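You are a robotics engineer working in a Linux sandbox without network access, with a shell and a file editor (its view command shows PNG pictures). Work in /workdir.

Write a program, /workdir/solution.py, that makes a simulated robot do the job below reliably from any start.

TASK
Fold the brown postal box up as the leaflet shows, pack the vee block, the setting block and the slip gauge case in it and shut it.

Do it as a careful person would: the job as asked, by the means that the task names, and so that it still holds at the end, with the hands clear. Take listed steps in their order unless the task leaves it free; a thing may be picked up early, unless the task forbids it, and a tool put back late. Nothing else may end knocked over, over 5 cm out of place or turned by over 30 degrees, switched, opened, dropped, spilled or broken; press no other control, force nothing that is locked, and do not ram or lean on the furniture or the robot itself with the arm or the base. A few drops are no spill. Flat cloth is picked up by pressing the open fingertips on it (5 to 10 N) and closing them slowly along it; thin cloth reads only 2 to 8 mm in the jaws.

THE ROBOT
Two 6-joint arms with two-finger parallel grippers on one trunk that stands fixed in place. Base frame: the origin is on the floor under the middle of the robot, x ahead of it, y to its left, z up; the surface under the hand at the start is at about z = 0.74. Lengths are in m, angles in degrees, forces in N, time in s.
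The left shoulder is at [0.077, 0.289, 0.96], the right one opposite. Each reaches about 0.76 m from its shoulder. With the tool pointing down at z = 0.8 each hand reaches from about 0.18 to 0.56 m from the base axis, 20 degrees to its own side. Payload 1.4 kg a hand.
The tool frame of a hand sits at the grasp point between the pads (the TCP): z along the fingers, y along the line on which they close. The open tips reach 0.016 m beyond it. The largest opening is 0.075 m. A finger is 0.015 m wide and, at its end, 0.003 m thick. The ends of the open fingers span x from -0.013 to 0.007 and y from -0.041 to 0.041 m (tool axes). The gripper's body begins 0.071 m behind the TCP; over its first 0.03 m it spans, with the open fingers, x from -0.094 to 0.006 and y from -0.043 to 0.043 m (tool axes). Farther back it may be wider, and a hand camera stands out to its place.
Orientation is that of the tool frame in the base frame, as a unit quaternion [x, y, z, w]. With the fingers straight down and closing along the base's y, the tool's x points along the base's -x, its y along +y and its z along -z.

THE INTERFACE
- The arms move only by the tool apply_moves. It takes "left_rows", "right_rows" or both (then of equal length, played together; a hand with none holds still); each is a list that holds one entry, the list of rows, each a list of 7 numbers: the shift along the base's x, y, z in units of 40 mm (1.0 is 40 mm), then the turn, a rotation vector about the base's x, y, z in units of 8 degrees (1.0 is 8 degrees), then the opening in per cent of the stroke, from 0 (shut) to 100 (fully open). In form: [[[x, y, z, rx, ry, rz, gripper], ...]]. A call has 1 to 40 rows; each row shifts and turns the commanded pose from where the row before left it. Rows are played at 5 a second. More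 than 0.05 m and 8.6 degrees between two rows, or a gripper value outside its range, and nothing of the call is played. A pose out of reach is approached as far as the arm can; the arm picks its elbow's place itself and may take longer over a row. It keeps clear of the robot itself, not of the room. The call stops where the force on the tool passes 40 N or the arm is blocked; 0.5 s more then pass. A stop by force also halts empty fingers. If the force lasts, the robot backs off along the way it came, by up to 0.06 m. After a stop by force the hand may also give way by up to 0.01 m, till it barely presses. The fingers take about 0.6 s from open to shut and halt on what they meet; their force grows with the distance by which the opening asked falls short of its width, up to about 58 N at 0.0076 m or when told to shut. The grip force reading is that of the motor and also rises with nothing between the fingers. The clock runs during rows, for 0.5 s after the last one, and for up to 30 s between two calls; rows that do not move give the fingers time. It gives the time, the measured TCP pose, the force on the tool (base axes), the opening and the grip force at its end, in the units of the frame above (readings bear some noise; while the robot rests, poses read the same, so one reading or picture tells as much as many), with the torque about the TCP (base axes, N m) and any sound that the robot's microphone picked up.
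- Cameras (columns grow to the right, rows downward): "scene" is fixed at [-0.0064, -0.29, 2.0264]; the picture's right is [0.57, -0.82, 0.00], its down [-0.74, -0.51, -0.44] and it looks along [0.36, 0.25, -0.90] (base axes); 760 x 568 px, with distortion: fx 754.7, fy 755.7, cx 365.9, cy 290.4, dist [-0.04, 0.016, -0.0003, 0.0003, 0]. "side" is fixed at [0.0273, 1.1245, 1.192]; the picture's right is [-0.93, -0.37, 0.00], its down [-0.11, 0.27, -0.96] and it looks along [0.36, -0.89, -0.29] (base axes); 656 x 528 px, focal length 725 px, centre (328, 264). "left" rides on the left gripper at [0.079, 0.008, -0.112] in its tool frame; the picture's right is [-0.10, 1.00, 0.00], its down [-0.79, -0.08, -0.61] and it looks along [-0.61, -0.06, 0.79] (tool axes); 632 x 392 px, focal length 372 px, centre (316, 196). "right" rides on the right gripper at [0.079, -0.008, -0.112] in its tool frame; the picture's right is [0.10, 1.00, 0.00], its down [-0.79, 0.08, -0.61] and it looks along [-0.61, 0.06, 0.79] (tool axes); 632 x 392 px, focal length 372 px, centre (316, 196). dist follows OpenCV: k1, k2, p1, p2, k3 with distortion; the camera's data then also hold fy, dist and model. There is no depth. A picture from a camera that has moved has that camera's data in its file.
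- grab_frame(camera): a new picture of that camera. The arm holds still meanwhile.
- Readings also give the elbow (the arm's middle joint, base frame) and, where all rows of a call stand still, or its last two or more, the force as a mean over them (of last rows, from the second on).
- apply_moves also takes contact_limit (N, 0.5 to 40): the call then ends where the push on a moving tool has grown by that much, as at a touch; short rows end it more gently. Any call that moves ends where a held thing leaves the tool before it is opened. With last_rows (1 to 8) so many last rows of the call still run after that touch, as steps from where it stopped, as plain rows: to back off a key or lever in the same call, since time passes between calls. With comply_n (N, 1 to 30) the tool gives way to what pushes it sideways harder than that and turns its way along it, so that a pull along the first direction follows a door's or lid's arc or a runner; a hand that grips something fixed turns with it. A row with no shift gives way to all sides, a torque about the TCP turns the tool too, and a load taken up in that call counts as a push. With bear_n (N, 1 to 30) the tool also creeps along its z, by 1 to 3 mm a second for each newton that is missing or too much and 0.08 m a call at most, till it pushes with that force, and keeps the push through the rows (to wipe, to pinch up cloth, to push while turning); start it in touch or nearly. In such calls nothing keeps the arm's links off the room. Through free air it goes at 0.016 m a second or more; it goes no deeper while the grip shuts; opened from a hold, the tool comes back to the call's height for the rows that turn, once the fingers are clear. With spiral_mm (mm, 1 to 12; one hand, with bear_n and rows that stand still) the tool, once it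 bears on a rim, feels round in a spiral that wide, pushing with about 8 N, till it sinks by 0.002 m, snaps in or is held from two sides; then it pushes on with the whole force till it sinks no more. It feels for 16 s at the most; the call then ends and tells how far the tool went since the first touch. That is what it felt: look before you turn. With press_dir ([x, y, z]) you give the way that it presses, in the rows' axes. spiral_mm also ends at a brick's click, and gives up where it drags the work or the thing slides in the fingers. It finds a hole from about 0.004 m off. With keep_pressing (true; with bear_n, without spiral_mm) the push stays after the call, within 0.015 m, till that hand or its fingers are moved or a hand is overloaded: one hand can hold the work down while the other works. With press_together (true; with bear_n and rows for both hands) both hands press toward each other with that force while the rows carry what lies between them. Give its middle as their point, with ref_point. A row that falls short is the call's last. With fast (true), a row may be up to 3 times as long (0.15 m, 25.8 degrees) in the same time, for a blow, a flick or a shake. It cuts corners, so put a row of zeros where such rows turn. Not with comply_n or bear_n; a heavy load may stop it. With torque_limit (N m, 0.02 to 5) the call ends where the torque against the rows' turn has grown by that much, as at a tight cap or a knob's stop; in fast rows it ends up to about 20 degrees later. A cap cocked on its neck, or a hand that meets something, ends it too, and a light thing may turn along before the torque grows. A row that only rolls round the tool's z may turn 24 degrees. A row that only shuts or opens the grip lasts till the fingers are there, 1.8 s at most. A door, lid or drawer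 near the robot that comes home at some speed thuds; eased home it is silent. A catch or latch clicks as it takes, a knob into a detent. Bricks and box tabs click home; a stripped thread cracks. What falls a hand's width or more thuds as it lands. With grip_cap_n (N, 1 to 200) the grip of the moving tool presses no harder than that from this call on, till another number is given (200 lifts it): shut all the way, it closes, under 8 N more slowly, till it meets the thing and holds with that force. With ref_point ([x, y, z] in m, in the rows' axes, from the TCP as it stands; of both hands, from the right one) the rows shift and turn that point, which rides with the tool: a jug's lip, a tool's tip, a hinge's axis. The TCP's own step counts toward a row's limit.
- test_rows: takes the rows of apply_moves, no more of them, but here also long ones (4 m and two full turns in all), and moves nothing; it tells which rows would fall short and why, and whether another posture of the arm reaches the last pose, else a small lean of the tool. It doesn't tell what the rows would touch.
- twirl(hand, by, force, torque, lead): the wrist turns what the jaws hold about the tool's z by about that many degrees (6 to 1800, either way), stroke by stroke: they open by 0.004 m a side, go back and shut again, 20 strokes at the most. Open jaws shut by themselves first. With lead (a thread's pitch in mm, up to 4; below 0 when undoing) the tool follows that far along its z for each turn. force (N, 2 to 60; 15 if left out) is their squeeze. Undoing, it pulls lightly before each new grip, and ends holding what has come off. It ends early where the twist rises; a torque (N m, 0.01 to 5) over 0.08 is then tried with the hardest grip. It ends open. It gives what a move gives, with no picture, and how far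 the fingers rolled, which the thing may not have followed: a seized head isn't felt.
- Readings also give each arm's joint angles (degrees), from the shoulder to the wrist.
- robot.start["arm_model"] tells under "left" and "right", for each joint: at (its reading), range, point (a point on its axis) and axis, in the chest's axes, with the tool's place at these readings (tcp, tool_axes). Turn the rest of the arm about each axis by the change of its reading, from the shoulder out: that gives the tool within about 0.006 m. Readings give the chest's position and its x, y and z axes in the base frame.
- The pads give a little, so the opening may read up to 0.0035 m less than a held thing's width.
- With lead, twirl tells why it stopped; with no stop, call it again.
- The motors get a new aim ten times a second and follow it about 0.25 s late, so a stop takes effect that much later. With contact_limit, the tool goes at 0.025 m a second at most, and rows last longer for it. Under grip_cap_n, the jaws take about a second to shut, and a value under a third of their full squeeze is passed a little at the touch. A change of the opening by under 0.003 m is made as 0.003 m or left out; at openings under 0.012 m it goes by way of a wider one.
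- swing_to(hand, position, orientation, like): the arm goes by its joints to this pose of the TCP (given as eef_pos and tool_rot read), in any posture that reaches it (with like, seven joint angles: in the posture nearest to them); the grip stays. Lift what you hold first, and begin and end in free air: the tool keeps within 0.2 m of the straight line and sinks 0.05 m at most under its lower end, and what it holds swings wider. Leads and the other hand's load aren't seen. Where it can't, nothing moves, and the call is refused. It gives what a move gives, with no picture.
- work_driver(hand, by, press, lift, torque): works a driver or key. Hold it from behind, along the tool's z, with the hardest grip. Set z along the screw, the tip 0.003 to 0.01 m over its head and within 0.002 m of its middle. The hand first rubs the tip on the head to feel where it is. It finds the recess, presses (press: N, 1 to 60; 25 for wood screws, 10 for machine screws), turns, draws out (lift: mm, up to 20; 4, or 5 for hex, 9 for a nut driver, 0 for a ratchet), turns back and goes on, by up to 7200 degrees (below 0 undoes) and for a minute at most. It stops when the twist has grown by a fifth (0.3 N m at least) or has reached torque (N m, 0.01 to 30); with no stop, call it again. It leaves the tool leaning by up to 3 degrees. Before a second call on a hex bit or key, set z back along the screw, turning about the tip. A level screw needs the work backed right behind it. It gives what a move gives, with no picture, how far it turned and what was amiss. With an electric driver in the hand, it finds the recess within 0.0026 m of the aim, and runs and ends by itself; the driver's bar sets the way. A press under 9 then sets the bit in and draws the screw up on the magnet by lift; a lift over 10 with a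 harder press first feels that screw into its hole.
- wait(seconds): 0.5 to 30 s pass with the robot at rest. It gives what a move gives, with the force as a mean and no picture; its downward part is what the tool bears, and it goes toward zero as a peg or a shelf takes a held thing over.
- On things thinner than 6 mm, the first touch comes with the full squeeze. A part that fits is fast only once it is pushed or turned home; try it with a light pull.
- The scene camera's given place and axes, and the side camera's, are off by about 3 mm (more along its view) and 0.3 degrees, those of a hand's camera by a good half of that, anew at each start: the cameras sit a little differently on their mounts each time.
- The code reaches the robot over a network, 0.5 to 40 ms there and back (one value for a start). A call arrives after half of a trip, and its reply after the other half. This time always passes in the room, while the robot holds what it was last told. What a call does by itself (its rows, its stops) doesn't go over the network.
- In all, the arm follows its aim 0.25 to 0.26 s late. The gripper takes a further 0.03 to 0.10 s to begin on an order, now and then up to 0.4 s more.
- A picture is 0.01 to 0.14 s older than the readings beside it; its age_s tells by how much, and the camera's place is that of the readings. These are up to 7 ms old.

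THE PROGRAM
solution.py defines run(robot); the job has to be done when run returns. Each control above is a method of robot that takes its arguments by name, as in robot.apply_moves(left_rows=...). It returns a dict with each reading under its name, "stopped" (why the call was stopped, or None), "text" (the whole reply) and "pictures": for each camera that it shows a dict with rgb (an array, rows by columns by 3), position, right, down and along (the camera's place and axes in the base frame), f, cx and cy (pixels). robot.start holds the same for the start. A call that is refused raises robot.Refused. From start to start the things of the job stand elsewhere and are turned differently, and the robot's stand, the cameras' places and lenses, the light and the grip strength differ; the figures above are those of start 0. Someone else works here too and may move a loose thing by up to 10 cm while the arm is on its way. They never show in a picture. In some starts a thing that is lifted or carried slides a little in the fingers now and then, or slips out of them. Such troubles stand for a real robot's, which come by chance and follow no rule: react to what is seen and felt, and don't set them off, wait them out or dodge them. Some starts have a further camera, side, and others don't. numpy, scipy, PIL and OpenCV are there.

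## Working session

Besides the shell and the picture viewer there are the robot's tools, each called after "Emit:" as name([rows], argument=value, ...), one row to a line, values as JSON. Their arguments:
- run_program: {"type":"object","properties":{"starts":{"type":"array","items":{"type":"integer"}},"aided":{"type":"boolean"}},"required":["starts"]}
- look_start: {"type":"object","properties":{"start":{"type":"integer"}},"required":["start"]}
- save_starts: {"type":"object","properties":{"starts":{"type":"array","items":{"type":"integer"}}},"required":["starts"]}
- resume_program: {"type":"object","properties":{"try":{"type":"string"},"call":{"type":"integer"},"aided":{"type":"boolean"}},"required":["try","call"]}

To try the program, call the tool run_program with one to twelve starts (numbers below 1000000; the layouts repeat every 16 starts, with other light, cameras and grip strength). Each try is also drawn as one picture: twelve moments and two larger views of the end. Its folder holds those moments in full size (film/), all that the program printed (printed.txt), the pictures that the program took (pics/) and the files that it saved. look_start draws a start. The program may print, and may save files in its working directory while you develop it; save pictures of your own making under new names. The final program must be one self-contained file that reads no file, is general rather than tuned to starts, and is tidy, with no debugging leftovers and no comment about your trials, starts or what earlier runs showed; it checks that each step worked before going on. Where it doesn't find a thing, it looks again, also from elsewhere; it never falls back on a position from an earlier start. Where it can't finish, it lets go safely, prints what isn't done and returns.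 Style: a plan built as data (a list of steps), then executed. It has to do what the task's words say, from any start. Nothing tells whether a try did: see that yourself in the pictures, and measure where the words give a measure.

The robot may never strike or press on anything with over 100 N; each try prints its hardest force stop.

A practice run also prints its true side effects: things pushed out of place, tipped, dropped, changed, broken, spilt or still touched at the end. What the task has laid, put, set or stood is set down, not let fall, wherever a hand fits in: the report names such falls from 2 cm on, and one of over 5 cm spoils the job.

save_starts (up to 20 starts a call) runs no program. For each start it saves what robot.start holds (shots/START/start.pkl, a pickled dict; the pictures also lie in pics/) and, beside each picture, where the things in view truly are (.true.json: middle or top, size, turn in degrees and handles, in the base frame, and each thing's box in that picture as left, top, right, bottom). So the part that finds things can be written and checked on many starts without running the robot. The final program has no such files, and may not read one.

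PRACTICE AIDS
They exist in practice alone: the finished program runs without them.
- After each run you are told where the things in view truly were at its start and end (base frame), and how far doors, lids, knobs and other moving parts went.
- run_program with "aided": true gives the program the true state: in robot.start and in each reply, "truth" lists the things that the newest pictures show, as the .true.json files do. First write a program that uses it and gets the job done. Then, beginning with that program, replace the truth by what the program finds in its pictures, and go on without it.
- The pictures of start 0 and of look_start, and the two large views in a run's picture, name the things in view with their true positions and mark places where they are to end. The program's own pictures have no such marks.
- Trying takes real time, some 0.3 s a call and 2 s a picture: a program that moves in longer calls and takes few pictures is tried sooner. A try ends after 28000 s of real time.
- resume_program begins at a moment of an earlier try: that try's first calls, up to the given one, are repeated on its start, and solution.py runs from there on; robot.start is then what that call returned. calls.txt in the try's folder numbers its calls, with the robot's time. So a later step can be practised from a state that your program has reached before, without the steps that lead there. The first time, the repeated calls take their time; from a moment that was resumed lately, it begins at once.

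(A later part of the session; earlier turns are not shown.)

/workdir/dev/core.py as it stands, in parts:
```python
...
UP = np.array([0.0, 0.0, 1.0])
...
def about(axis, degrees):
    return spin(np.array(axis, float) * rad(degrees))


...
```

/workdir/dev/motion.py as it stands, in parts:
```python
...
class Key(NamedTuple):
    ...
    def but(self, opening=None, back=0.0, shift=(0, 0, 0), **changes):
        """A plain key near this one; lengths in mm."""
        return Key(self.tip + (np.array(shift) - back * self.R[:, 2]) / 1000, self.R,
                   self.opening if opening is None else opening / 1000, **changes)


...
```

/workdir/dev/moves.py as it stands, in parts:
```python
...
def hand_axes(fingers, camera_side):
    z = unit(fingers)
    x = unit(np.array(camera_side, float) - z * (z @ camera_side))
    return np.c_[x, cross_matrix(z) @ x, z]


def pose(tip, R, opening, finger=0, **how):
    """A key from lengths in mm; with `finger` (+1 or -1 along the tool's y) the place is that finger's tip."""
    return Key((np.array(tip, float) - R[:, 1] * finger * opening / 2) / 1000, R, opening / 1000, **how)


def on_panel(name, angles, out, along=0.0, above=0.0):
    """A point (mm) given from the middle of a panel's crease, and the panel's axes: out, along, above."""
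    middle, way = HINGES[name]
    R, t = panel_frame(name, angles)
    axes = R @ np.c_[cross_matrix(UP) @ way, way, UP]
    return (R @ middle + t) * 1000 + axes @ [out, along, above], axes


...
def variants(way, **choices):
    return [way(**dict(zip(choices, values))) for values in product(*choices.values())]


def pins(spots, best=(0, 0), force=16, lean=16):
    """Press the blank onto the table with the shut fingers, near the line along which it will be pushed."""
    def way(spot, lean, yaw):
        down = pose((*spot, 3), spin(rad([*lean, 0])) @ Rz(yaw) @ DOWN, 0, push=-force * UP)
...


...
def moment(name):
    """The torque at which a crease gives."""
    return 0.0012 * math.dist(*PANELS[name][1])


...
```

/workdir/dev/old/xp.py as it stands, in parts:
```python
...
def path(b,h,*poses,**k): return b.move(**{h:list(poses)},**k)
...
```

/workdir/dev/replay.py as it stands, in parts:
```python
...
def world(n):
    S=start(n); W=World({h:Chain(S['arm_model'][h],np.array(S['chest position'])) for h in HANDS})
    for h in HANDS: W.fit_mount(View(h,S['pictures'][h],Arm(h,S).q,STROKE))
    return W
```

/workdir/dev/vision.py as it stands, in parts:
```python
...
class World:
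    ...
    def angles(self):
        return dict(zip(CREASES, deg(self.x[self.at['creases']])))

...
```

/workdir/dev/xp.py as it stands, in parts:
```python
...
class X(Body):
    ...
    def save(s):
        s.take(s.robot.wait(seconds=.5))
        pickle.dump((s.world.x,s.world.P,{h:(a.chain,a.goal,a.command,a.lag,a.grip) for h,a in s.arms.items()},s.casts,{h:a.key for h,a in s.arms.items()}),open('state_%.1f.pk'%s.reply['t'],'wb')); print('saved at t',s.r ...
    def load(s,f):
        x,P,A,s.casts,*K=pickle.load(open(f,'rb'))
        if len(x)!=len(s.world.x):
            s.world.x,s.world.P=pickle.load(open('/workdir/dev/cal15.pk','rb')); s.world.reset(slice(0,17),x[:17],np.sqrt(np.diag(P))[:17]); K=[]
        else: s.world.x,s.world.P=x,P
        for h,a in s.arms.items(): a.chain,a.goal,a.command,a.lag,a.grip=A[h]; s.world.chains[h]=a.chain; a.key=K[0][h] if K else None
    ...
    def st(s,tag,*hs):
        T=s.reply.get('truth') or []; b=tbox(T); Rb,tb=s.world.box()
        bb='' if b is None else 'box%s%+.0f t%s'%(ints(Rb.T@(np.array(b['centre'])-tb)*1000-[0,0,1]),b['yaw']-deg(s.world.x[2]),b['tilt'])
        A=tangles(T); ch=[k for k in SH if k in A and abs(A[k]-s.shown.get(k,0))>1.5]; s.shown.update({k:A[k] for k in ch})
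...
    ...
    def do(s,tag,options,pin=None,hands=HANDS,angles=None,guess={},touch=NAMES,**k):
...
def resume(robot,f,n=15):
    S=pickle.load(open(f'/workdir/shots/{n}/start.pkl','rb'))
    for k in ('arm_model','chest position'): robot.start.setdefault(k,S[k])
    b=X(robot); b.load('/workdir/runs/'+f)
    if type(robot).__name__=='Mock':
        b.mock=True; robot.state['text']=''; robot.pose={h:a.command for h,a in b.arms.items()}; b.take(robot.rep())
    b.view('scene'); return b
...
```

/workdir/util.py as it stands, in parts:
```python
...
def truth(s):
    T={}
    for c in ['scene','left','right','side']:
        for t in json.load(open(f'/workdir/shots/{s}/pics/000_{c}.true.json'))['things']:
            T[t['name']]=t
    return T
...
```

```bash
cd /workdir && cat dev/moves.py dev/xp.py dev/mock.py
```

```text
from motion import *


def hand_axes(fingers, camera_side):
    z = unit(fingers)
    x = unit(np.array(camera_side, float) - z * (z @ camera_side))
    return np.c_[x, cross_matrix(z) @ x, z]


def pose(tip, R, opening, finger=0, **how):
    """A key from lengths in mm; with `finger` (+1 or -1 along the tool's y) the place is that finger's tip."""
    return Key((np.array(tip, float) - R[:, 1] * finger * opening / 2) / 1000, R, opening / 1000, **how)


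def on_panel(name, angles, out, along=0.0, above=0.0):
    """A point (mm) given from the middle of a panel's crease, and the panel's axes: out, along, above."""
    middle, way = HINGES[name]
    R, t = panel_frame(name, angles)
    axes = R @ np.c_[cross_matrix(UP) @ way, way, UP]
    return (R @ middle + t) * 1000 + axes @ [out, along, above], axes


def pinch(name, angles, out, along, slant, camera, opening, above=0.0, roll=0.0, **how):
    """The fingers on both faces of a panel, pointing at its crease but for the slant."""
    tip, axes = on_panel(name, angles, out, along, above)
    c, s = math.cos(rad(slant)), math.sin(rad(slant))
    R = about(axes[:, 1], roll) @ hand_axes(axes @ [-c, s, 0], axes @ [s, c, 0] * camera)
    return pose(tip, R, opening, **how)


def variants(way, **choices):
    return [way(**dict(zip(choices, values))) for values in product(*choices.values())]


def pins(spots, best=(0, 0), force=16, lean=16):
    """Press the blank onto the table with the shut fingers, near the line along which it will be pushed."""
    def way(spot, lean, yaw):
        down = pose((*spot, 3), spin(rad([*lean, 0])) @ Rz(yaw) @ DOWN, 0, push=-force * UP)
        return 0.2 * np.hypot(*lean) + 0.08 * math.dist(spot, best), [down.but(shift=(0, 0, 50)), down.but(shift=(0, 0, 4)), down]
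    return variants(way, spot=spots, lean=list(product((-lean, 0, lean), repeat=2)), yaw=range(0, 360, 45))


def flicks(ear, force=5.5, lean=8):
    """Push on the end of a flat ear and lift it by friction."""
    middle, way = HINGES[ear]
    su, sv = np.sign(middle[:2])
    length, u = (49, su * 97) if sv < 0 else (47.2, su * 102)

    def way(tilt, camera):
        R = Ry(tilt) @ Rx(-sv * lean) @ hand_axes(-UP, (camera, 0, 0))
        at = lambda s, z, f=0, d=0, **how: pose((u, sv * (68.1 + s), z), R, 50, np.sign(R[1, 1] * sv),
                                                push=np.array([0, -sv * f, -d]), **how)
        arc = lambda a, f, low=0, **how: at(length * math.cos(rad(a)), length * math.sin(rad(a)) - low, f, pace=0.6, **how)
        return 0.4 * abs(tilt), [
            at(length + 6, 45), at(length + 6, 8, note='settle'), at(length + 6, -1, 0, 2.5, pace=0.5),
            at(length, -1, force, 2.5, pace=0.5, note='feel'), at(length, 1, force, pace=0.4),
            arc(12, force), arc(25, force, note='25'), arc(42, force * 0.7, 2), arc(62, 2.5, 6),
            at(8, 36, 1.5, pace=0.6), at(-8, 34, 0.5, pause=2, note='up'), at(35, 36), at(35, 70)]
    return variants(way, tilt=(-20, -10, 0, 10, 20), camera=(-1, 1))


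def moment(name):
    """The torque at which a crease gives."""
    return 0.0012 * math.dist(*PANELS[name][1])


def lifts(name, length, places, force, step=20, leans=(8,), top=80):
    """Push on the edge of a flat panel, towards its crease, and carry it up by friction."""
    lift = moment(name) / length * 1000
    out, along = on_panel(name, {}, 0)[1].T[:2]

    def way(place, tilt, camera, lean):
        R = about(out, tilt) @ about(np.cross(UP, out), lean) @ hand_axes(-UP, camera * along)

        def edge(s, z, inward=0.0, down=0.0, **how):
            return pose(on_panel(name, {}, s, place, z - 1.5)[0], R, 46, np.sign(R[:, 1] @ out), push=-inward * out - down * UP, **how)

        def arc(a):
            c, s = math.cos(rad(a)), math.sin(rad(a))
            return edge(length * c, length * s, force * c + lift * s, force * s - lift * c, pace=9)
        return 0.4 * abs(tilt) + 0.3 * lean + 0.05 * abs(place), [
            edge(length + 8, 45), edge(length + 8, 8, note='settle'), edge(length + 8, 0, 0, 2, pace=0.5, note='down'),
            edge(length, 0, force, 3, pace=0.6, note='in'), edge(length, 0, 3, 9, note='seat'), edge(length, 0, force, 3, note='feel'), edge(length, 0, force, 0),
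            *[arc(a) for a in np.arange(step, top + 1, step)], arc(top)._replace(note='top'), edge(length + 12, length + 8, note='off'), edge(length + 12, length + 35)]
    return variants(way, place=places, tilt=(-20, -10, 0, 10, 20), camera=(-1, 1), lean=leans)


def hauls(ear, angles, top):
    """Raise a side by its standing ear."""
    side = PANELS[ear][0]
    outward = np.sign(HINGES[ear][0][0] * HINGES[ear][1][0])
    first = angles[side]

    def way(slant, camera, bend):
        at = lambda a, g, **how: pinch(ear, {ear: bend, side: a}, 16, 0, -slant * outward, camera, g, **how)
        wide = at(first, 50, above=-10)
        return 0.1 * abs(slant + first - 40) + 0.1 * abs(bend - 75), [
            wide.but(back=45), wide, at(first, 24, pace=0.4), at(first, 0, pause=2, note='grip'),
            *[at(a, 0) for a in np.linspace(first, top, 6)[1:-1]], at(top, 0, pause=4, note='top'),
            at(top * 0.75, 0), at(top / 2, 0), at(top / 2, 40, pause=1), at(top / 2, 40).but(back=45)]
    return variants(way, slant=range(10, 91, 10), camera=(-1, 1), bend=(55, 65, 75, 85))


def rolls(name, angles, along, top=146):
    """Pinch a wall or a wing and roll it well past the upright."""
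    def way(slant, camera, steep, top):
        first = angles[name] + steep
        at = lambda a, g, **how: pinch(name, {**angles, name: a}, 18, along + 6 * camera, slant, camera, g, **how)
        wide, rest = at(first, 70, above=9), at(top * 0.56, 0)
        twist = panel_frame(name, angles)[0] @ HINGES[name][1] * 0.35
        return 0.15 * abs(slant) + 0.1 * steep + 0.8 * (146 - top), [
            wide.but(back=45), wide, at(first, 30, pace=0.4), at(first, 0, pause=3, note='grip'),
            *[at(a, 0, twist=twist, push=-2 * UP) for a in np.linspace(first, top, 5)[1:-1]],
            at(top, 0, twist=twist, push=-3 * UP, pause=6, note='top'), at(top * 0.78, 0), rest, rest.but(50, pause=1), rest.but(50, back=45)]
    return variants(way, slant=range(-30, 31, 10), camera=(-1, 1), steep=(15, 30), top=(top - 8, top))


def sweeps(ear, angles, top=160):
    """Turn an ear in with the shut fingers, their broad side trailing."""
    su, sv = np.sign(HINGES[ear][0][:2])
    outward = su * np.sign(HINGES[ear][1][0])

    def way(lean, tilt, trail):
        def at(a, above=-5, force=1.3, **how):
            tip, axes = on_panel(ear, {**angles, ear: a}, 33, 1 * outward, above)
            R = Rx(tilt) @ Ry(lean * su) @ Rz(su * sv * trail * (a / top - 1)) @ hand_axes(-UP, (0, -sv, 0))
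            return pose(tip, R, 0, push=force * axes[:, 2], **how)
        first, last = at(angles[ear], -20, 0), at(65, -8, 0)
        return 0.2 * np.hypot(lean - 90 + angles[PANELS[ear][0]], tilt) + 0.02 * trail, [
            first.but(back=45), first, *[at(a, pace=0.8) for a in np.linspace(angles[ear] + 10, top, 7)[:-1]],
            at(top, pause=4, note='top'), at(130, -5, 0), at(95, -5, 0), last, last.but(back=45)]
    return variants(way, lean=(-12, 0, 12, 24), tilt=(-36, -24, -12, 0, 12, 24, 36), trail=(0, 45, 90))


def wall(front, top, inner=None):
    return {'front': front, 'top': top, 'inner': inner} if inner is not None else wall(front, top / 2, top / 2)


def raises(force=6.5):
    """Flick the front up by its edge."""
    def way(u, tilt, camera, lean):
        R = Ry(tilt) @ Rx(lean) @ hand_axes(-UP, (camera, 0, 0))
        outer = -np.sign(R[1, 1])
        at = lambda v, z, f=0, d=0, **how: pose((u, v, z), R, 50, outer, push=np.array([0, f, -d]), **how)
        edge = lambda front, bend, f, d, out=35.6, **how: at(*on_panel('inner', wall(front, bend), out, 0, -2)[0][1:], f, d, pace=0.6, **how)
        return 0.3 * abs(tilt) + 0.3 * lean, [
            at(-159, 45), at(-159, 8, note='settle'), at(-159, -1, 0, 2.5, pace=0.5), at(-152, -1, force, 2.5, pace=0.5),
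            at(-152, 1, force, -1, pace=0.4, note='unload'), edge(8, 8, force, -1), edge(18, 18, 5, -1, note='18'), edge(35, 20, 4, -1),
            edge(55, 20, 4, 0, note='55'), edge(72, 20, 4, 0, 28), edge(92, 20, 4, 0, 22, pause=4, note='92'), edge(40, 0, 0, 0, 28), at(-145, 45), at(-145, 80)]
    return variants(way, u=(-14, 0, 14), tilt=(-24, -12, 0, 12, 24), camera=(-1, 1), lean=(8, 16))


def curls(angles):
    """Take hold of the inner wall and bend it against the front, which lies down on the table meanwhile."""
    def way(u, tilt, camera, top, steep):
        hold = lambda front, inner, g=0, **how: pinch('inner', wall(front, 0, inner), 15, -u, tilt, -camera, g, **how)
        twist = np.array([-moment('inner'), 0, 0])
        first = hold(angles['front'] - steep / 2, steep * 1.5, 50, above=4)
        return 0.2 * abs(tilt) + 0.3 * (110 - top) + 0.1 * steep, [
            first.but(back=45), first, first.but(0, pause=2, note='grip'), hold(12, 65, twist=twist, push=-3 * UP),
            hold(4, top - 4, twist=twist, push=-4 * UP, pause=5, note='top'), hold(25, 55), hold(25, 55, 40, pause=1), hold(25, 55, 40).but(back=45)]
    return variants(way, u=(-30, 0, 30), tilt=(-36, -24, -12, 0, 12, 24, 36), camera=(-1, 1), top=(95, 110), steep=(10, 25))


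def tucks(angles):
    """Raise the front, press the inner wall down over the ears and squeeze it home."""
    def way(u, tilt, camera, leaning):
        def at(front, top, inner, lean, force, above=-2, **how):
            tip, axes = on_panel('inner', wall(front, top, inner), 24, -u, above)
            R = Rx(lean * leaning) @ Ry(tilt) @ hand_axes(-UP, (camera, 0, 0))
            opening = 40 if top < 10 else tip[1] + 73 + (60 - top) / 8
            push = force * axes[:, 2] if top < 10 else -force * UP
            return pose(tip, R, opening, np.sign(R[1, 1]), push=push, pace=0.5, **how)
        first = at(angles['front'], 0, angles['inner'], 1, 0, above=-18)
        home = pose((u, -68.2, 14), Ry(tilt) @ hand_axes(-UP, (camera, 0, 0)), 0, push=-6 * UP)
        return 0.3 * abs(tilt) + 0.2 * (16 - leaning), [
            first.but(back=40), first, at(40, 0, 62, 1, 1.2), at(60, 0, 72, 1, 2.4), at(76, 0, 82, 1, 3.8, note='a'), at(87, 5, 92, 1, 6.5, note='b'),
            at(88, 20, 95, 1, 7, note='c'), at(88, 40, 95, 0.6, 6, note='d'), at(90, 60, 93, 0.2, 6, note='e'),
            home._replace(opening=0.012, pace=0.25, note='f'), home._replace(pause=3, note='squeeze'), home.but(30, pause=1), home.but(30, back=55)]
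    return variants(way, u=(0,), tilt=(-24, -12, 0, 12, 24), camera=(-1, 1), leaning=(8, 16))


def frame_at(x, y, yaw):
    return Rz(deg(yaw)), np.array([x, y, TABLE_Z])


def slides(angles, now, goal, walls=('side-', 'side+')):
    """Slide the box from one (x, y, yaw) to another by a standing wall."""
    R, t = frame_at(*now)
    frames = [(R.T @ a, R.T @ (b - t)) for a, b in (frame_at(*z) for z in np.linspace(now, goal, 5)[1:])]

    def way(name, along, slant, camera, steep):
        at = lambda g, **how: pinch(name, {**angles, name: angles[name] + steep}, 18, along, slant, camera, g, **how)
        last = at(30, pause=1).within(frames[-1])
        return 0.1 * abs(slant) + 0.1 * steep, [at(30).but(back=45), at(30), at(0, pause=2, note='grip'),
                                                *[at(0).within(f) for f in frames], at(0, pause=1).within(frames[-1]), last, last.but(back=45)]
    return variants(way, name=walls, along=(-35, 0, 35), slant=range(-45, 46, 15), camera=(-1, 1), steep=(0, 15, 30))
"""helpers for aided experiments"""
from moves import *
import pickle
np.set_printoptions(precision=1,suppress=True,linewidth=200)
TN={'left side':'side-','right side':'side+','left back ear':'back ear-','right back ear':'back ear+','left front ear':'front ear-','right front ear':'front ear+','back wall':'back','front wall':'front','lid':'lid','lid flap':'flap','wall top':'top','inner wall':'inner','left lid wing':'wing-','right lid wing':'wing+'}
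SH={'side-':'s-','side+':'s+','front ear-':'fe-','front ear+':'fe+','back ear-':'be-','back ear+':'be+','front':'fr','top':'tp','inner':'in','back':'bk','lid':'lid','flap':'fl','wing-':'w-','wing+':'w+'}
def tangles(T): return {TN[t['name'][17:]]:t['now'] for t in T if t['name'][17:] in TN}
def tbox(T):
    b=[t for t in T if t['name']=='brown postal box']
    return b[0] if b else None
def ints(a): return '('+','.join('%.0f'%x for x in a)+')'
def overlay(W,v):
    W.aim(v); pts,px,n,sw,free,idx=W.edges(v); im=v.rgb[...,::-1].copy()
    for (x,y),f in zip(px,free): cv2.circle(im,(int(round(x)),int(round(y))),1,(255,0,0) if f else (0,0,255),-1)
    return im
SEEN=set()
class X(Body):
    n=0; mock=False
    def take(s,reply):
        Body.take(s,reply)
        for l in reply.get('text','').split('\n'):
            k=''.join(c for c in l if not c.isdigit())
            if l.strip() and not l.startswith(('left joints','right joints','stops so','left_','right_','t:','chest','truth')): print('TEXT',l[:300])
    def boot(s):
        b=tbox(s.robot.start['truth']); W=s.world
        W.reset(W.at['box'],[*b['centre'][:2],rad(b['yaw'])],[.001,.001,rad(.5)])
        for h in HANDS: W.fit_mount(View(h,s.robot.start['pictures'][h],s.arms[h].q,STROKE))
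    def save(s):
        s.take(s.robot.wait(seconds=.5))
        pickle.dump((s.world.x,s.world.P,{h:(a.chain,a.goal,a.command,a.lag,a.grip) for h,a in s.arms.items()},s.casts,{h:a.key for h,a in s.arms.items()}),open('state_%.1f.pk'%s.reply['t'],'wb')); print('saved at t',s.reply['t'])
    def load(s,f):
        x,P,A,s.casts,*K=pickle.load(open(f,'rb'))
        if len(x)!=len(s.world.x):
            s.world.x,s.world.P=pickle.load(open('/workdir/dev/cal15.pk','rb')); s.world.reset(slice(0,17),x[:17],np.sqrt(np.diag(P))[:17]); K=[]
        else: s.world.x,s.world.P=x,P
        for h,a in s.arms.items(): a.chain,a.goal,a.command,a.lag,a.grip=A[h]; s.world.chains[h]=a.chain; a.key=K[0][h] if K else None
    def look(s,c,fit=False,tag=''):
        v=s.view(c); s.n+=1
        pickle.dump(dict(name=c,pic=dict(rgb=v.rgb,position=v.given[1],right=v.given[0][:,0],down=v.given[0][:,1],along=v.given[0][:,2],f=v.f[0],fy=v.f[1],cx=v.c[0],cy=v.c[1],dist=v.dist),q=v.q,opening=v.opening,truth=s.truth,x=s.world.x.copy(),P=s.world.P.copy(),qs={h:(a.q,a.opening) for h,a in s.arms.items()},goals={h:a.goal for h,a in s.arms.items()},tag=tag),open(f'v{s.n:02d}.pk','wb'))
        if fit: print('  fit',c,*map(int,s.world.fit(v)),end='')
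        cv2.imwrite(f'o{s.n:02d}{c}{tag}.png',overlay(s.world,v) if fit else v.rgb[...,::-1])
        return v
    shown={}
    def st(s,tag,*hs):
        T=s.reply.get('truth') or []; b=tbox(T); Rb,tb=s.world.box()
        bb='' if b is None else 'box%s%+.0f t%s'%(ints(Rb.T@(np.array(b['centre'])-tb)*1000-[0,0,1]),b['yaw']-deg(s.world.x[2]),b['tilt'])
        A=tangles(T); ch=[k for k in SH if k in A and abs(A[k]-s.shown.get(k,0))>1.5]; s.shown.update({k:A[k] for k in ch})
        print(tag,*[f"{h[0]} d{ints(Rb.T@(s.measured(h).tip-s.wanted(h).tip)*1000)} F{ints(Rb.T@s.arms[h].push())} g{s.arms[h].opening*1000:.0f}" for h in hs],bb,' '.join(f'{SH[k]}={A[k]:.0f}' for k in ch))
    def sync(s,**guess):
        """take box pose and angles from truth"""
        W=s.world; W.expect(**{k:(a,.5) for k,a in guess.items()})
        if s.mock: return
        T=s.reply.get('truth') or []; b=tbox(T)
        if b: W.reset(W.at['box'],[*b['centre'][:2],rad(b['yaw'])],[.001,.001,rad(.5)])
        W.expect(**{k:(a,.5) for k,a in tangles(T).items()})
    def pick(s,options,hands=HANDS,partner=None,angles=None,tag='',touch=()):
        m,h,keys=s.choose(options,hands,partner=partner,angles=angles,touch=touch); F=s.world.box()
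        r=s.rate(h,[k.within(F) for k in keys],partner,(F,fold({**s.world.angles(),**(angles or {})})),touch); k=min(r,key=r.get)
        print('best',tag,h,'merit %.0f'%m,k,'%.0f'%r[k]); assert m>0
        return h,keys
    def run(s,h,keys,cap=30,travel=True,looks=()):
        F=s.world.box(); keys=[k.within(F) for k in keys]
        if travel:
            s.travel(h,keys[0]); keys=keys[1:]
            if not s.mock: s.peek(h)
        part=[]; off=np.zeros(3)
        for i,k in enumerate(keys):
            k=k._replace(tip=k.tip+off); part.append(k)
            if k.note or i==len(keys)-1:
                s.follow({h:part},grip_cap_n=cap); part=[]
                if k.note=='settle': s.settle(h)
                elif k.note: s.st(' '+k.note,h)
                if k.note=='feel': w=unit(k.push*[1,1,0]); off=off+w*np.clip((s.measured(h).tip-k.tip)@w,-.008,.008)*(not s.mock)
                if k.note in looks: s.look(h); s.look('scene')
    def peek(s,h):
        a=s.measured(h).tip; s.look(h,True); print('   corr',ints(s.world.box()[0].T@(s.measured(h).tip-a)*1000))
    def park(s,h):
        if np.linalg.norm(s.wanted(h).tip-s.home(h).tip)>.05: s.travel(h,s.home(h))
    def do(s,tag,options,pin=None,hands=HANDS,angles=None,guess={},touch=NAMES,**k):
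        if pin and len(hands)>1:
            def both(h):
                m,_,keys=s.choose(options,(h,),angles=angles,touch=touch)
                return min(m,s.choose(pin,(other(h),),partner=s.claim(h,[x.within(s.world.box()) for x in keys]))[0]) if m>0 else m
            hands=(max(hands,key=both),)
        h,keys=s.pick(options,hands,angles=angles,tag=tag,touch=touch); o=other(h); F=s.world.box()
        if pin:
            _,pk=s.pick(pin,(o,),s.claim(h,[x.within(F) for x in keys]),tag=' pin'); s.park(h); s.run(o,pk); s.st(' pinned',o); s.sync()
        else: s.park(o)
        s.run(h,keys,**k)
        if pin: s.park(h); s.run(o,pk[-2::-1],travel=False)
        s.st(' done'); s.sync(**guess); return h
def resume(robot,f,n=15):
    S=pickle.load(open(f'/workdir/shots/{n}/start.pkl','rb'))
    for k in ('arm_model','chest position'): robot.start.setdefault(k,S[k])
    b=X(robot); b.load('/workdir/runs/'+f)
    if type(robot).__name__=='Mock':
        b.mock=True; robot.state['text']=''; robot.pose={h:a.command for h,a in b.arms.items()}; b.take(robot.rep())
    b.view('scene'); return b
def slide(b,x,y,yaw,**k):
    g=np.array([x,y,rad(yaw)]); b.do('slide',slides(b.world.angles(),b.world.x[:3].copy(),g,**k))
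    if b.mock: b.world.x[:3]=g
    print('box at',b.world.x[:2]*1000,round(deg(b.world.x[2])))
def drag(b,h,du,dv,f=5):
    def way(yaw):
        k=lambda u,v,z,p=(0,0,0),**kw: pose((u,v,z),Rz(yaw)@DOWN,50,push=np.array(p,float),**kw); w=unit([du,dv,0])*f*.5-f*UP
        return 0,[k(0,0,50),k(0,0,7),k(0,0,3,-f*UP),k(0,0,3,w),k(du,dv,3,w,pause=2,note='dragged'),k(du,dv,3,-f*UP),k(du,dv,50)]
    b.do('drag',variants(way,yaw=range(0,360,45)),hands=(h,))
    if b.mock: b.world.x[:2]+=(b.world.box()[0]@[du,dv,0])[:2]/1000
"""kinematic dry run: python3 dev/mock.py START"""
import sys,os; sys.path[:0]=['/workdir','/workdir/dev']
from util import start,truth
from core import *
import vision,motion,runpy
motion.LAG=motion.LAG*1e-3
vision.World.fit=lambda s,v,*a,**k:(200,200)
class Mock:
    class Refused(Exception): pass
    def __init__(s,n):
        s.start=start(n); s.T=list(truth(n).values()); s.start['truth']=s.T; s.state=dict(s.start); s.t=0;s.calls=0
        s.ch={h:Chain(s.start['arm_model'][h],np.array([0,0,.96])) for h in HANDS}
        s.pose={h:s.ch[h].forward(s.ch[h].q0)[:2] for h in HANDS}
    def rep(s):
        s.calls+=1
        for h in HANDS:
            q,_=s.ch[h].inverse(*s.pose[h]); j=np.zeros(7); j[s.ch[h].used]=deg(q)
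            s.state[h+'_joint angles']=list(j); s.state[h+'_eef_pos']=list(s.pose[h][0])
        s.state['t']=s.t
        return dict(s.state)
    def apply_moves(s,left_rows=None,right_rows=None,**k):
        s.cap=k.get('grip_cap_n',getattr(s,'cap',None))
        for h,rows in (('left',left_rows),('right',right_rows)):
            for r in (rows[0] if rows else []):
                p,R=s.pose[h]; s.pose[h]=(p+np.array(r[:3])*.04,spin(rad(np.array(r[3:6])*8))@R); s.state[h+'_gripper_width']=r[6]*.00075 if r[6]>0 or not s.cap else .06
        s.t+=.5+.2*len((left_rows or right_rows)[0])
        return s.rep()
    def swing_to(s,hand,position,orientation,like=None):
        s.pose[hand]=(np.array(position),Rotation.from_quat(orientation).as_matrix()); s.t+=3; return s.rep()
    def wait(s,seconds): s.t+=seconds; return s.rep()
    def grab_frame(s,camera): return dict(pictures=s.start['pictures'],truth=s.T)
if __name__=='__main__':
    os.makedirs('/tmp/mock',exist_ok=True); os.chdir('/tmp/mock'); m=Mock(int(sys.argv[1]))
    import io,contextlib
    buf=io.StringIO()
    try:
        with contextlib.redirect_stdout(buf): runpy.run_path("/workdir/solution.py")["run"](m)
        print('\n'.join(l for l in buf.getvalue().split('\n') if l.startswith('best'))); print('mock ok',m.t,m.calls)
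    except Exception:
        import traceback; print('\n'.join(l for l in buf.getvalue().split('\n') if l.startswith('best'))); print(traceback.format_exc()[-600:])
```

```bash
cd /workdir && cat dev/maps.py util.py && python3 -c "
import json
T=json.load(open('shots/15/pics/000_scene.true.json')) if False else None
from util import *
for k,v in truth(15).items(): print({a:b for a,b in v.items() if a not in ('box','handles')})
" | cut -c1-260 | head -12; python3 dev/maps.py
```

```text
import sys; sys.path[:0]=['/workdir','/workdir/dev']
from util import *; from motion import *
ims=[]; res=.003
ys=np.arange(.65,-.5,-res); xs=np.arange(1.0,0,-res); Y,Xx=np.meshgrid(ys,xs)
px=lambda p:(int((.65-p[1])/res),int((1-p[0])/res))
for s in range(16):
    S=start(s); v=View('scene',S['pictures']['scene']); T=truth(s)
    m=v.project(np.stack([Xx,Y,Xx*0+.74],-1)).astype(np.float32)
    im=(255*(cv2.remap(v.rgb,m[...,0],m[...,1],cv2.INTER_LINEAR)/255.)**.65).astype(np.uint8)[...,::-1].copy()
    b=T['brown postal box']; R=Rz(b['yaw'])
    for n in NAMES: cv2.polylines(im,[np.array([px(R@p+b['centre']) for p in on_blank(PANELS[n][2])])],True,(0,255,255),1)
    for y in (.3,-.3): cv2.circle(im,px((.06,y)),int(.49/res),(255,0,0),1)
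    cv2.putText(im,f"{s} yaw {b['yaw']:.0f}",(4,16),0,.6,(0,0,255),2); ims.append(im)
cv2.imwrite('v/a.png',np.vstack([np.hstack(ims[i:i+4]) for i in range(0,16,4)]))
import json, pickle, numpy as np, cv2
def project(cam,P):
    P=np.asarray(P,float); d=P-np.asarray(cam['position'])
    x=d@np.asarray(cam['right']); y=d@np.asarray(cam['down']); z=d@np.asarray(cam['along'])
    x=x/z; y=y/z
    if 'dist' in cam and cam['dist'] is not None:
        k1,k2,p1,p2,k3=cam['dist']; r2=x*x+y*y; k=1+k1*r2+k2*r2*r2+k3*r2**3
        x,y=x*k+2*p1*x*y+p2*(r2+2*x*x), y*k+p1*(r2+2*y*y)+2*p2*x*y
    return np.stack([cam['f']*x+cam['cx'],cam.get('fy',cam['f'])*y+cam['cy']],-1)
def truth(s):
    T={}
    for c in ['scene','left','right','side']:
        for t in json.load(open(f'/workdir/shots/{s}/pics/000_{c}.true.json'))['things']:
            T[t['name']]=t
    return T
def start(s): return pickle.load(open(f'/workdir/shots/{s}/start.pkl','rb'))
def rect(cam,c,yaw,ur,vr,res,z):
    a=np.radians(yaw); u=np.arange(ur[0],ur[1],res); v=np.arange(vr[1],vr[0],-res)
    U,V=np.meshgrid(u,v)
    P=np.stack([c[0]+U*np.cos(a)-V*np.sin(a),c[1]+U*np.sin(a)+V*np.cos(a),U*0+z],-1)
    p=project(cam,P).astype(np.float32)
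    return cv2.remap(cam['rgb'],p[...,0],p[...,1],cv2.INTER_CUBIC)
{'name': 'brown postal box', 'centre': [0.428, 0.008, 0.741], 'size': [0.163, 0.143, 0.003], 'yaw': -45.0, 'tilt': 0, 'foot_top_z': [0.74, 0.743]}
{'name': 'vee block', 'centre': [0.608, -0.138, 0.752], 'size': [0.04, 0.045, 0.025], 'yaw': -61.0, 'tilt': 0, 'foot_top_z': [0.74, 0.765]}
{'name': 'brown postal box inside', 'top': [0.429, 0.009, 0.743], 'size': [0.136, 0.106], 'yaw': -45.0}
{'name': 'setting block', 'centre': [0.703, -0.279, 0.75], 'size': [0.06, 0.04, 0.02], 'yaw': 60.0, 'tilt': 0, 'foot_top_z': [0.74, 0.76]}
{'name': 'slip gauge case', 'centre': [0.664, -0.053, 0.751], 'size': [0.072, 0.044, 0.022], 'yaw': 60.0, 'tilt': 0, 'foot_top_z': [0.74, 0.762]}
{'name': 'brown postal box left side', 'centre': [0.357, 0.08, 0.741], 'moves': 'turns', 'axis': [0.71, 0.7, 0.0], 'pivot': [0.371, 0.066, 0.741], 'now': 0.0, 'shut_open': [90.0, 0.0]}
{'name': 'brown postal box left front ear', 'centre': [0.292, 0.015, 0.741], 'moves': 'turns', 'axis': [-0.7, 0.71, 0.0], 'pivot': [0.308, 0.032, 0.741], 'now': 0.0, 'shut_open': [90.0, 0.0]}
{'name': 'brown postal box inner wall', 'centre': [0.332, -0.087, 0.741], 'moves': 'turns', 'axis': [-0.7, 0.71, 0.0], 'pivot': [0.345, -0.074, 0.741], 'now': -0.0, 'shut_open': [90.0, 0.0]}
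{'name': 'brown postal box right front ear', 'centre': [0.434, -0.128, 0.741], 'moves': 'turns', 'axis': [-0.7, 0.71, 0.0], 'pivot': [0.451, -0.112, 0.741], 'now': 0.0, 'shut_open': [90.0, 0.0]}
{'name': 'brown postal box left back ear', 'centre': [0.422, 0.143, 0.741], 'moves': 'turns', 'axis': [0.7, -0.71, 0.0], 'pivot': [0.405, 0.128, 0.741], 'now': 0.0, 'shut_open': [90.0, 0.0]}
{'name': 'brown postal box wall top', 'centre': [0.348, -0.071, 0.741], 'moves': 'turns', 'axis': [-0.7, 0.71, 0.0], 'pivot': [0.35, -0.069, 0.741], 'now': -0.0, 'shut_open': [90.0, 0.0]}
{'name': 'brown postal box front wall', 'centre': [0.364, -0.056, 0.741], 'moves': 'turns', 'axis': [-0.7, 0.71, 0.0], 'pivot': [0.377, -0.042, 0.741], 'now': -0.0, 'shut_open': [90.0, 0.0]}
```

View /workdir/v/a.png

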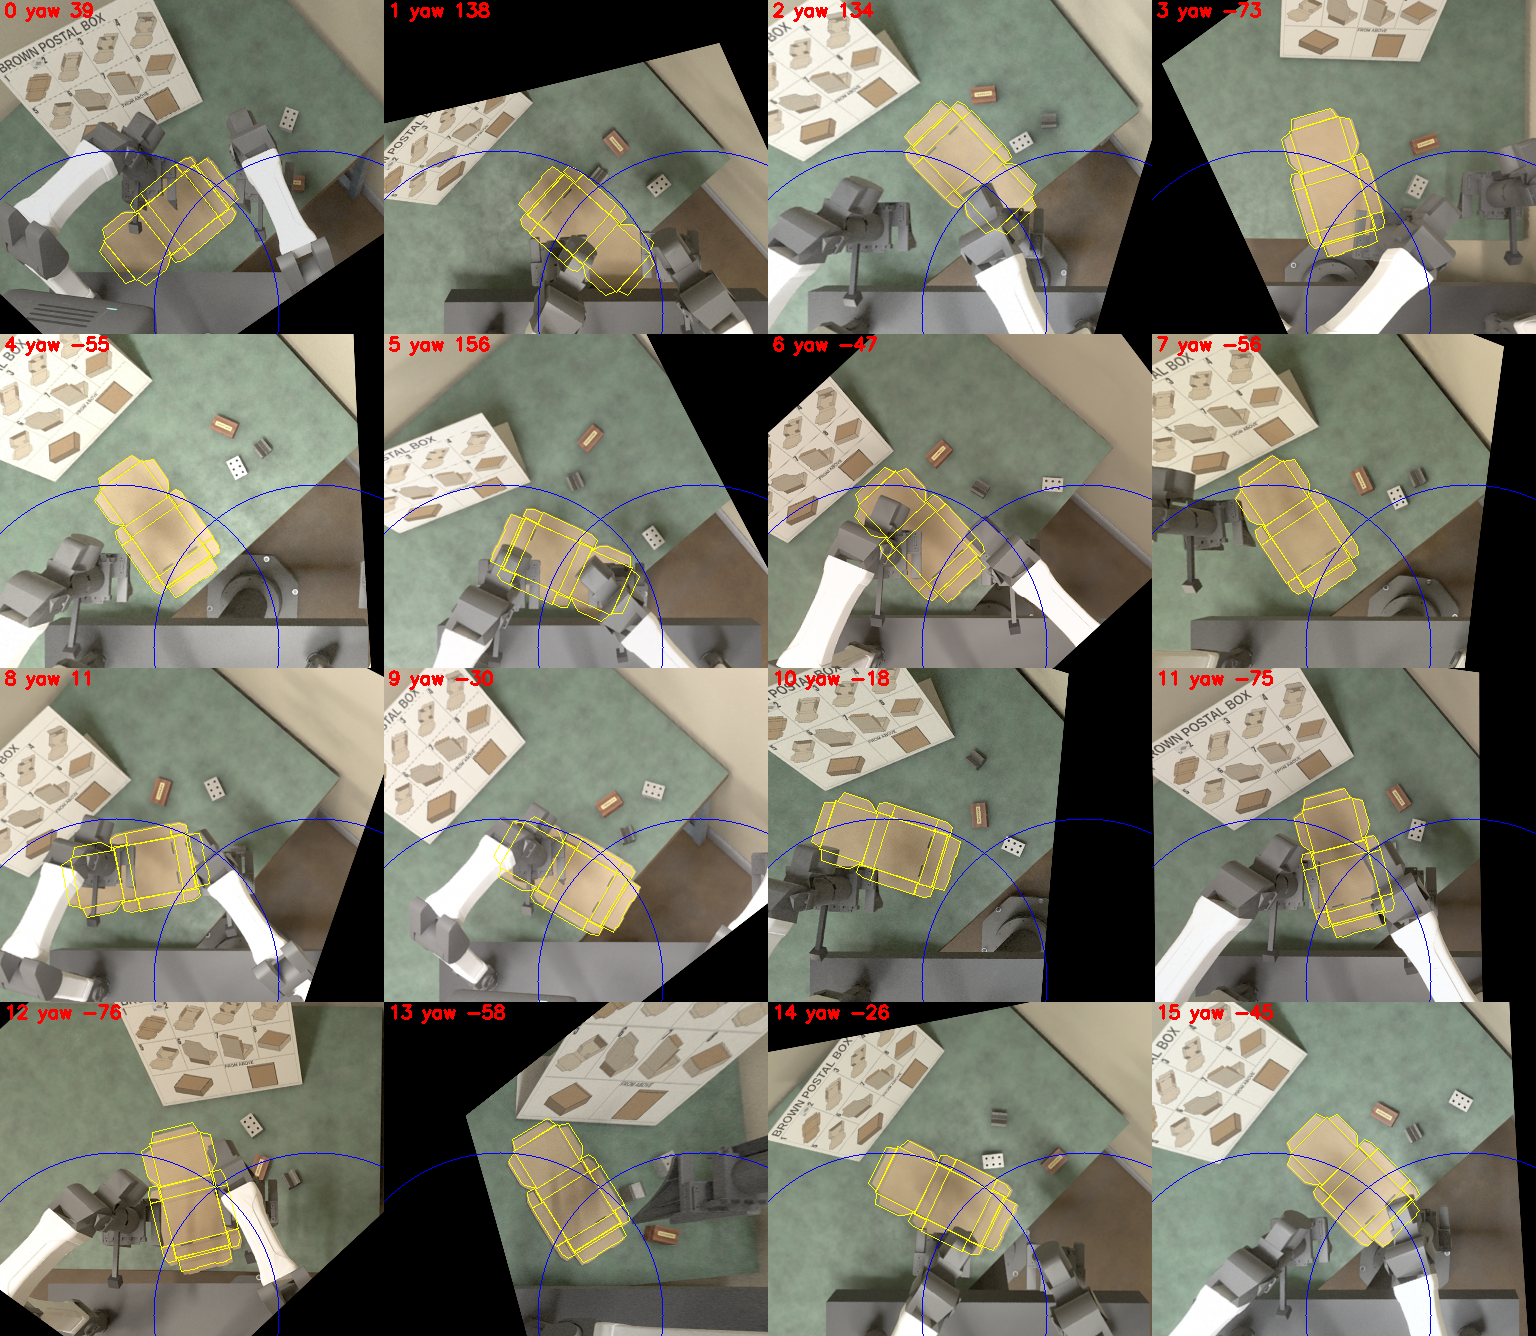

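```bash
cd /workdir && cat >> dev/moves.py <<'EOF'


def wipes(name, angles, radius, places=(0,)):
    """Push a standing panel over with the shut fingers and press it flat."""
    force = moment(name) / radius * 1000
    out, along = on_panel(name, {**angles, name: 0}, 0)[1].T[:2]

    def way(place, lean, tilt, camera):
        R = about(out, tilt) @ about(np.cross(UP, out), lean) @ hand_axes(-UP, camera * along)

        def at(a, force, above=-3, **how):
            tip, axes = on_panel(name, {**angles, name: a}, radius, place, above)
            return pose(tip, R, 0, push=force * axes[:, 2], **how)
        first, last = at(min(angles[name], 80), 0, -16), at(80, 0, -12)
        return 0.2 * abs(lean - 10) + 0.2 * abs(tilt) + 0.05 * abs(place), [
            first.but(back=45), first, at(90, 0.6 * force, pace=0.6), *[at(a, force, pace=0.6, note=str(a)) for a in (110, 130, 150)],
            at(170, force + 1, pace=0.6, note='170'), at(175, force + 8, pause=5, note='top'), at(150, 0.3 * force), at(120, 0), last, last.but(back=45)]
    return variants(way, place=places, lean=(0, 10, 20, 30), tilt=(-24, -12, 0, 12, 24), camera=(-1, 1))
EOF
cat > solution.py <<'EOF'
import sys; sys.path.insert(0,'/workdir/dev')
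from xp import *
def run(robot):
    b=resume(robot,'032_start15/state_199.2.pk'); A=b.world.angles; b.st('start'); print(b.world.x[:3]*[1000,1000,57.3])
    for n,s in (('side-',-1),('side+',1)): b.do('wipe',wipes(n,A(),27),pins([(-s*u,0) for u in (25,40,55)],best=(-s*40,0)),guess={n:90},looks=('top',))
    b.save()
EOF
python3 dev/mock.py 15
```

```text
best wipe left merit 116 box 21
best  pin right merit 106 box 12
best wipe right merit 114 box 21
best  pin left merit 109 guard 12
mock ok 48.199999999999996 25
```

Emit:
resume_program(try="032_start15", call=86, aided=true)

```text
start 15: the program ran to its end; ended at 252 s after 33 calls; force stops 0; side effects: none; picture: runs/041_start15/film.png
truly, at the start (base frame, m): brown postal box middle [0.428, 0.008, 0.741], turned -45.0 degrees; vee block middle [0.608, -0.138, 0.752], turned -61.0 degrees; brown postal box inside top [0.429, 0.009, 0.743], turned -45.0 degrees; setting block middle [0.703, -0.279, 0.75], turned 60.0 degrees; slip gauge case middle [0.664, -0.053, 0.751], turned 60.0 degrees; brown postal box left side middle [0.357, 0.08, 0.741], turned to 0.0 degrees (shut 90.0, open 0.0); brown postal box left front ear middle [0.292, 0.015, 0.741], turned to 0.0 degrees (shut 90.0, open 0.0); brown postal box inner wall middle [0.332, -0.087, 0.741], turned to -0.0 degrees (shut 90.0, open 0.0); brown postal box right front ear middle [0.434, -0.128, 0.741], turned to 0.0 degrees (shut 90.0, open 0.0); brown postal box left back ear middle [0.422, 0.143, 0.741], turned to 0.0 degrees (shut 90.0, open 0.0); brown postal box wall top middle [0.348, -0.071, 0.741], turned to -0.0 degrees (shut 90.0, open 0.0); brown postal box front wall middle [0.364, -0.056, 0.741], turned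 to -0.0 degrees (shut 90.0, open 0.0); brown postal box back wall middle [0.493, 0.072, 0.741], turned to -0.0 degrees (shut 90.0, open 0.0); brown postal box right side middle [0.499, -0.063, 0.741], turned to 0.0 degrees (shut 90.0, open 0.0); brown postal box left lid wing middle [0.491, 0.199, 0.741], turned to 0.0 degrees (shut 90.0, open 0.0); brown postal box lid middle [0.554, 0.132, 0.741], turned to -0.0 degrees (shut 90.0, open 0.0)
truly, at the end (base frame, m): brown postal box middle [0.411, 0.03, 0.742], turned -46.0 degrees; vee block middle [0.608, -0.138, 0.752], turned -61.0 degrees; brown postal box inside top [0.413, 0.031, 0.743], turned -46.0 degrees; setting block middle [0.703, -0.279, 0.75], turned 60.0 degrees; slip gauge case middle [0.664, -0.053, 0.751], turned 60.0 degrees; brown postal box left side middle [0.351, 0.092, 0.76], turned to 74.8 degrees (shut 90.0, open 0.0); brown postal box left front ear middle [0.29, 0.024, 0.761], turned to 14.8 degrees (shut 90.0, open 0.0); brown postal box left back ear middle [0.415, 0.155, 0.76], turned to -1.4 degrees (shut 90.0, open 0.0); brown postal box front wall middle [0.346, -0.034, 0.742], turned to 0.0 degrees (shut 90.0, open 0.0); brown postal box back wall middle [0.476, 0.093, 0.742], turned to 0.0 degrees (shut 90.0, open 0.0); brown postal box wall top middle [0.33, -0.049, 0.742], turned to -0.0 degrees (shut 90.0, open 0.0); brown postal box right side middle [0.472, -0.032, 0.76], turned to 74.7 degrees (shut 90.0, open 0.0); brown postal box inner wall middle [0.315, -0.065, 0.742], turned to 0.1 degrees (shut 90.0, open 0.0); brown postal box right front ear middle [0.402, -0.09, 0.762], turned to 18.0 degrees (shut 90.0, open 0.0); brown postal box right back ear middle [0.537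, 0.03, 0.76], turned to -1.4 degrees (shut 90.0, open 0.0); brown postal box left lid wing middle [0.476, 0.22, 0.742], turned to 0.1 degrees (shut 90.0, open 0.0)
truly, parts that move: brown postal box left side turns from 90 (shut) to 0 (open) degrees: 0 at the start, 0 to 137.1 on the way, 74.8 at the end; brown postal box left front ear turns from 90 (shut) to 0 (open) degrees: 0 at the start, -1.5 to 49.3 on the way, 14.8 at the end; brown postal box inner wall turns from 90 (shut) to 0 (open) degrees: -0 at the start, -0 to 0.1 on the way, 0.1 at the end; brown postal box right front ear turns from 90 (shut) to 0 (open) degrees: 0 at the start, -2.1 to 61.4 on the way, 18 at the end; brown postal box left back ear turns from 90 (shut) to 0 (open) degrees: 0 at the start, -2 to 0 on the way, -1.4 at the end; brown postal box wall top turns from 90 (shut) to 0 (open) degrees: -0 at the start, -0 to -0 on the way, -0 at the end; brown postal box front wall turns from 90 (shut) to 0 (open) degrees: -0 at the start, -0.2 to 1 on the way, 0 at the end; brown postal box back wall turns from 90 (shut) to 0 (open) degrees: -0 at the start, -0.7 to -0 on the way, 0 at the end
start box(0,0,1)+0 t0 s-=75 s+=75 fe-=15 fe+=18
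[411.  30. -46.]
best wipe left merit 116 box 21
best  pin right merit 106 box 12
  fit right 79 191   corr (1,-1,-0)
 pinned r d(0,-6,-3) F(-1,-0,-15) g0 box(1,0,0)-0 t0 
  fit left 78 162   corr (2,1,0)
 110 l d(-2,-1,-1) F(5,0,-2) g0 box(1,0,1)+0 t0 s-=100
 130 l d(-13,-2,-9) F(5,0,-1) g0 box(1,0,0)+0 t0 
 150 l d(-23,-2,-12) F(4,-0,-2) g0 box(1,0,0)+0 t0 s-=98
 170 l d(-29,-2,-10) F(3,-1,-6) g0 box(1,0,1)+0 t0 s-=100
 top l d(-31,-1,-9) F(2,-1,-14) g0 box(1,0,1)+0 t0 
 done box(1,0,1)+0 t0 s-=75
best wipe right merit 114 box 21
best  pin left merit 109 box 13
  fit left 62 200   corr (0,1,0)
 pinned l d(-11,-5,-2) F(-0,-0,-17) g0 box(-0,0,0)-0 t0 
  fit right 56 148   corr (-0,0,0)
 110 r d(1,-2,-3) F(-5,-0,-1) g0 box(-0,0,0)+0 t0 s+=98
 130 r d(10,-2,-2) F(-6,0,-4) g0 box(-0,0,0)+0 t0 
 150 r d(19,-2,-7) F(-5,-0,-3) g0 box(-0,0,0)+0 t0 
 170 r d(25,-3,-9) F(-4,-0,-4) g0 box(-0,0,0)+0 t0 
 top r d(26,-4,-9) F(-5,-0,-11) g0 box(-0,0,0)+0 t0 
 done box(-0,0,1)+0 t0 s+=75
saved at t 251.8
```

```bash
cd /workdir && ls runs/039_start15 | head -30; cat runs/039_start15/printed.txt | cut -c1-120 | head -60; grep -n "def calibrate" -A16 dev/old/*.py | cut -c1-220 | head -40
```

```text
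calls.txt
film
film.png
o01scene.png
o02left.png
o03left.png
o04left.png
o05left.png
o06left.png
o07left.png
o08left.png
o09left.png
o10left.png
o11left.png
o12left.png
o13left.png
o14left.png
o15left.png
o16left.png
o17left.png
o18left.png
o19left.png
o20left.png
o21left.png
o22left.png
o23left.png
pics
printed.txt
solution.py
v01.pk
best  left merit -31 joints -31
Traceback (most recent call last):
  File "solution.py", line 19, in run
    _,ks=b.pick(variants(way,yaw=(0,180),d=range(0,360,45)),(h,),touch=NAMES); ks=[k.within(F) for k in ks]; b.travel(h,
         ~~~~~~^^^^^^^^^^^^^^^^^^^^^^^^^^^^^^^^^^^^^^^^^^^^^^^^^^^^^^^^^^^^^^
  File "/workdir/dev/xp.py", line 56, in pick
    print('best',tag,h,'merit %.0f'%m,k,'%.0f'%r[k]); assert m>0
                                                             ^^^
AssertionError
dev/old/xp.py:48:    def calibrate(s,hands=HANDS):
dev/old/xp.py-49-        c=s.world.box()[1]
dev/old/xp.py-50-        for h in hands:
dev/old/xp.py-51-            o=HANDS[1-HANDS.index(h)]; sg=1 if o=='left' else -1
dev/old/xp.py-52-            s.swing(o,[.28,.38*sg,.98],DOWN)
dev/old/xp.py-53-            foot=s.arms[h].chain.foot; az=deg(np.arctan2(*(c-foot)[1::-1]))
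dev/old/xp.py-54-            for da,tl in ((0,10),(55,15),(-55,15)):
dev/old/xp.py-55-                for tl in range(tl,50,5):
dev/old/xp.py-56-                    R=Rz(az)@Ry(-tl)@Rz(da)@DOWN
dev/old/xp.py-57-                    p=c-R@np.array([-.35,0,.93])*.3-R@[.079,0,-.112]
dev/old/xp.py-58-                    if s.solve(h,p,R)[1]>12: break
dev/old/xp.py-59-                s.swing(h,p,R) if da==0 else s.move(speed=.03,turn=7,rest=2,**{h:[(p,R,STROKE)]})
dev/old/xp.py-60-                s.look(h)
dev/old/xp.py-61-            print(h,'offsets',deg(s.world.x[s.world.at[h+' joints']]))
dev/old/xp.py-62-def lean(way,a):
dev/old/xp.py-63-    """finger direction: down, tipped by a degrees toward way (u,v)"""
dev/old/xp.py-64-    w=unit(np.array([*way,0.])); return w*np.sin(rad(a))-UP*np.cos(rad(a))
```

```bash
cd /workdir && cat runs/038_start15/solution.py; cut -c1-120 runs/038_start15/printed.txt | head -48
```

```text
import sys; sys.path.insert(0,'/workdir/dev')
from xp import *
def run(robot):
    b=resume(robot,'037_start15/state_32.5.pk'); A=b.world.angles
    for n,h,top in (('front ear-','right',14),('front ear+','right',14),('back ear-','left',14),('front ear+','right',70),('back ear-','left',70),('front ear-','right',70)):
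        su,sv=np.sign(HINGES[n][0][:2])
        try: b.do(n,lifts(n,49 if sv<0 else 47.2,(4*su*np.sign(HINGES[n][1][0])*-1,),5.5,14,(8,16),top),pins(list(product(su*np.array((30,60,100)),-sv*np.array((20,55,95)))),(su*97,-sv*50),force=20,lean=20),hands=(h,))
        except AssertionError: pass
best front ear- right merit 110 joints 12
best  pin left merit 112 fingers 30
  fit left 143 285   corr (-3,1,-1)
 pinned l d(-4,-5,3) F(-1,0,-21) g0 box(-3,-0,1)+1 t0 
  fit right 99 222   corr (-0,-1,-0)
 down r d(1,-2,-0) F(-0,0,-3) g46 box(-0,-1,1)+0 t0 
 in r d(2,4,1) F(-0,5,-3) g46 box(-0,-1,1)+0 t0 
 seat r d(2,1,-0) F(-1,3,-9) g46 box(-0,-1,1)+0 t0 
 feel r d(2,4,2) F(-0,5,-4) g46 box(-0,-1,1)+0 t0 
 top r d(2,-1,-5) F(1,5,2) g46 box(-0,-1,1)+0 t0 fe-=6
 off r d(-0,1,-1) F(0,-0,1) g46 box(-0,-1,1)+0 t0 
 done box(-0,-1,1)+0 t0 
best front ear+ right merit 113 joints 21
best  pin left merit 109 other arm 17
  fit left 100 126   corr (-2,1,-2)
 pinned l d(-10,-4,0) F(-0,-0,-21) g0 box(-2,0,0)+1 t0 
  fit right 88 203   corr (1,-1,0)
 down r d(-1,-6,-1) F(0,0,-2) g46 box(2,-2,0)+0 t0 
 in r d(-3,5,0) F(1,5,-2) g46 box(2,-2,0)+0 t0 
 seat r d(-2,3,-1) F(0,2,-8) g46 box(2,-2,0)+0 t0 
 feel r d(-2,5,1) F(0,5,-3) g46 box(3,-1,0)+0 t0 
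 top r d(-1,-0,-3) F(0,5,1) g46 box(3,-1,0)+0 t0 fe+=9
 off r d(3,1,-1) F(-0,-0,1) g46 box(3,-1,0)+0 t0 fe+=7
 done box(3,-1,1)+0 t0 
best back ear- left merit 113 joints 16
best  pin right merit 111 joints 19
  fit right 62 179   corr (-0,-0,-0)
 pinned r d(-1,-7,-2) F(-1,-0,-19) g0 box(-0,-0,1)-0 t0 
  fit left 97 276   corr (-1,0,-0)
 down l d(-0,1,5) F(0,-0,-4) g46 box(-2,1,1)+1 t0 
 in l d(-2,-8,4) F(-0,-5,-5) g46 box(-2,1,1)+1 t0 
 seat l d(-1,-5,3) F(-0,-3,-10) g46 box(-2,1,1)+1 t0 
 feel l d(-1,-7,4) F(-0,-5,-5) g46 box(-2,1,1)+1 t0 
 top l d(-1,0,1) F(0,-5,-1) g46 box(-2,1,1)+1 t0 be-=10
 off l d(-0,1,-0) F(0,-0,-0) g46 box(-2,1,1)+1 t0 be-=2
 done box(-2,1,1)+1 t0 
best front ear+ right merit 113 joints 21
best  pin left merit 107 fingers 25
  fit left 95 121   corr (-1,-0,-1)
 pinned l d(-8,-10,-1) F(-0,0,-21) g0 box(-1,-1,0)+0 t0 
  fit right 81 197   corr (1,-0,0)
 down r d(-2,-5,-1) F(0,0,-2) g46 box(2,-1,0)+0 t0 
 in r d(-5,6,-0) F(1,4,-2) g46 box(2,-1,0)+0 t0 
 seat r d(-4,3,-1) F(0,2,-8) g46 box(2,-1,0)+0 t0 
 feel r d(-4,6,1) F(0,4,-3) g46 box(2,-1,0)+0 t0 
 top r d(-5,2,-13) F(-0,0,1) g46 box(2,-1,1)+1 t0 fe+=75
 off r d(0,-2,-2) F(-0,-0,1) g46 box(2,-1,0)+1 t0 fe+=39
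 done box(2,-1,1)+1 t0 
```

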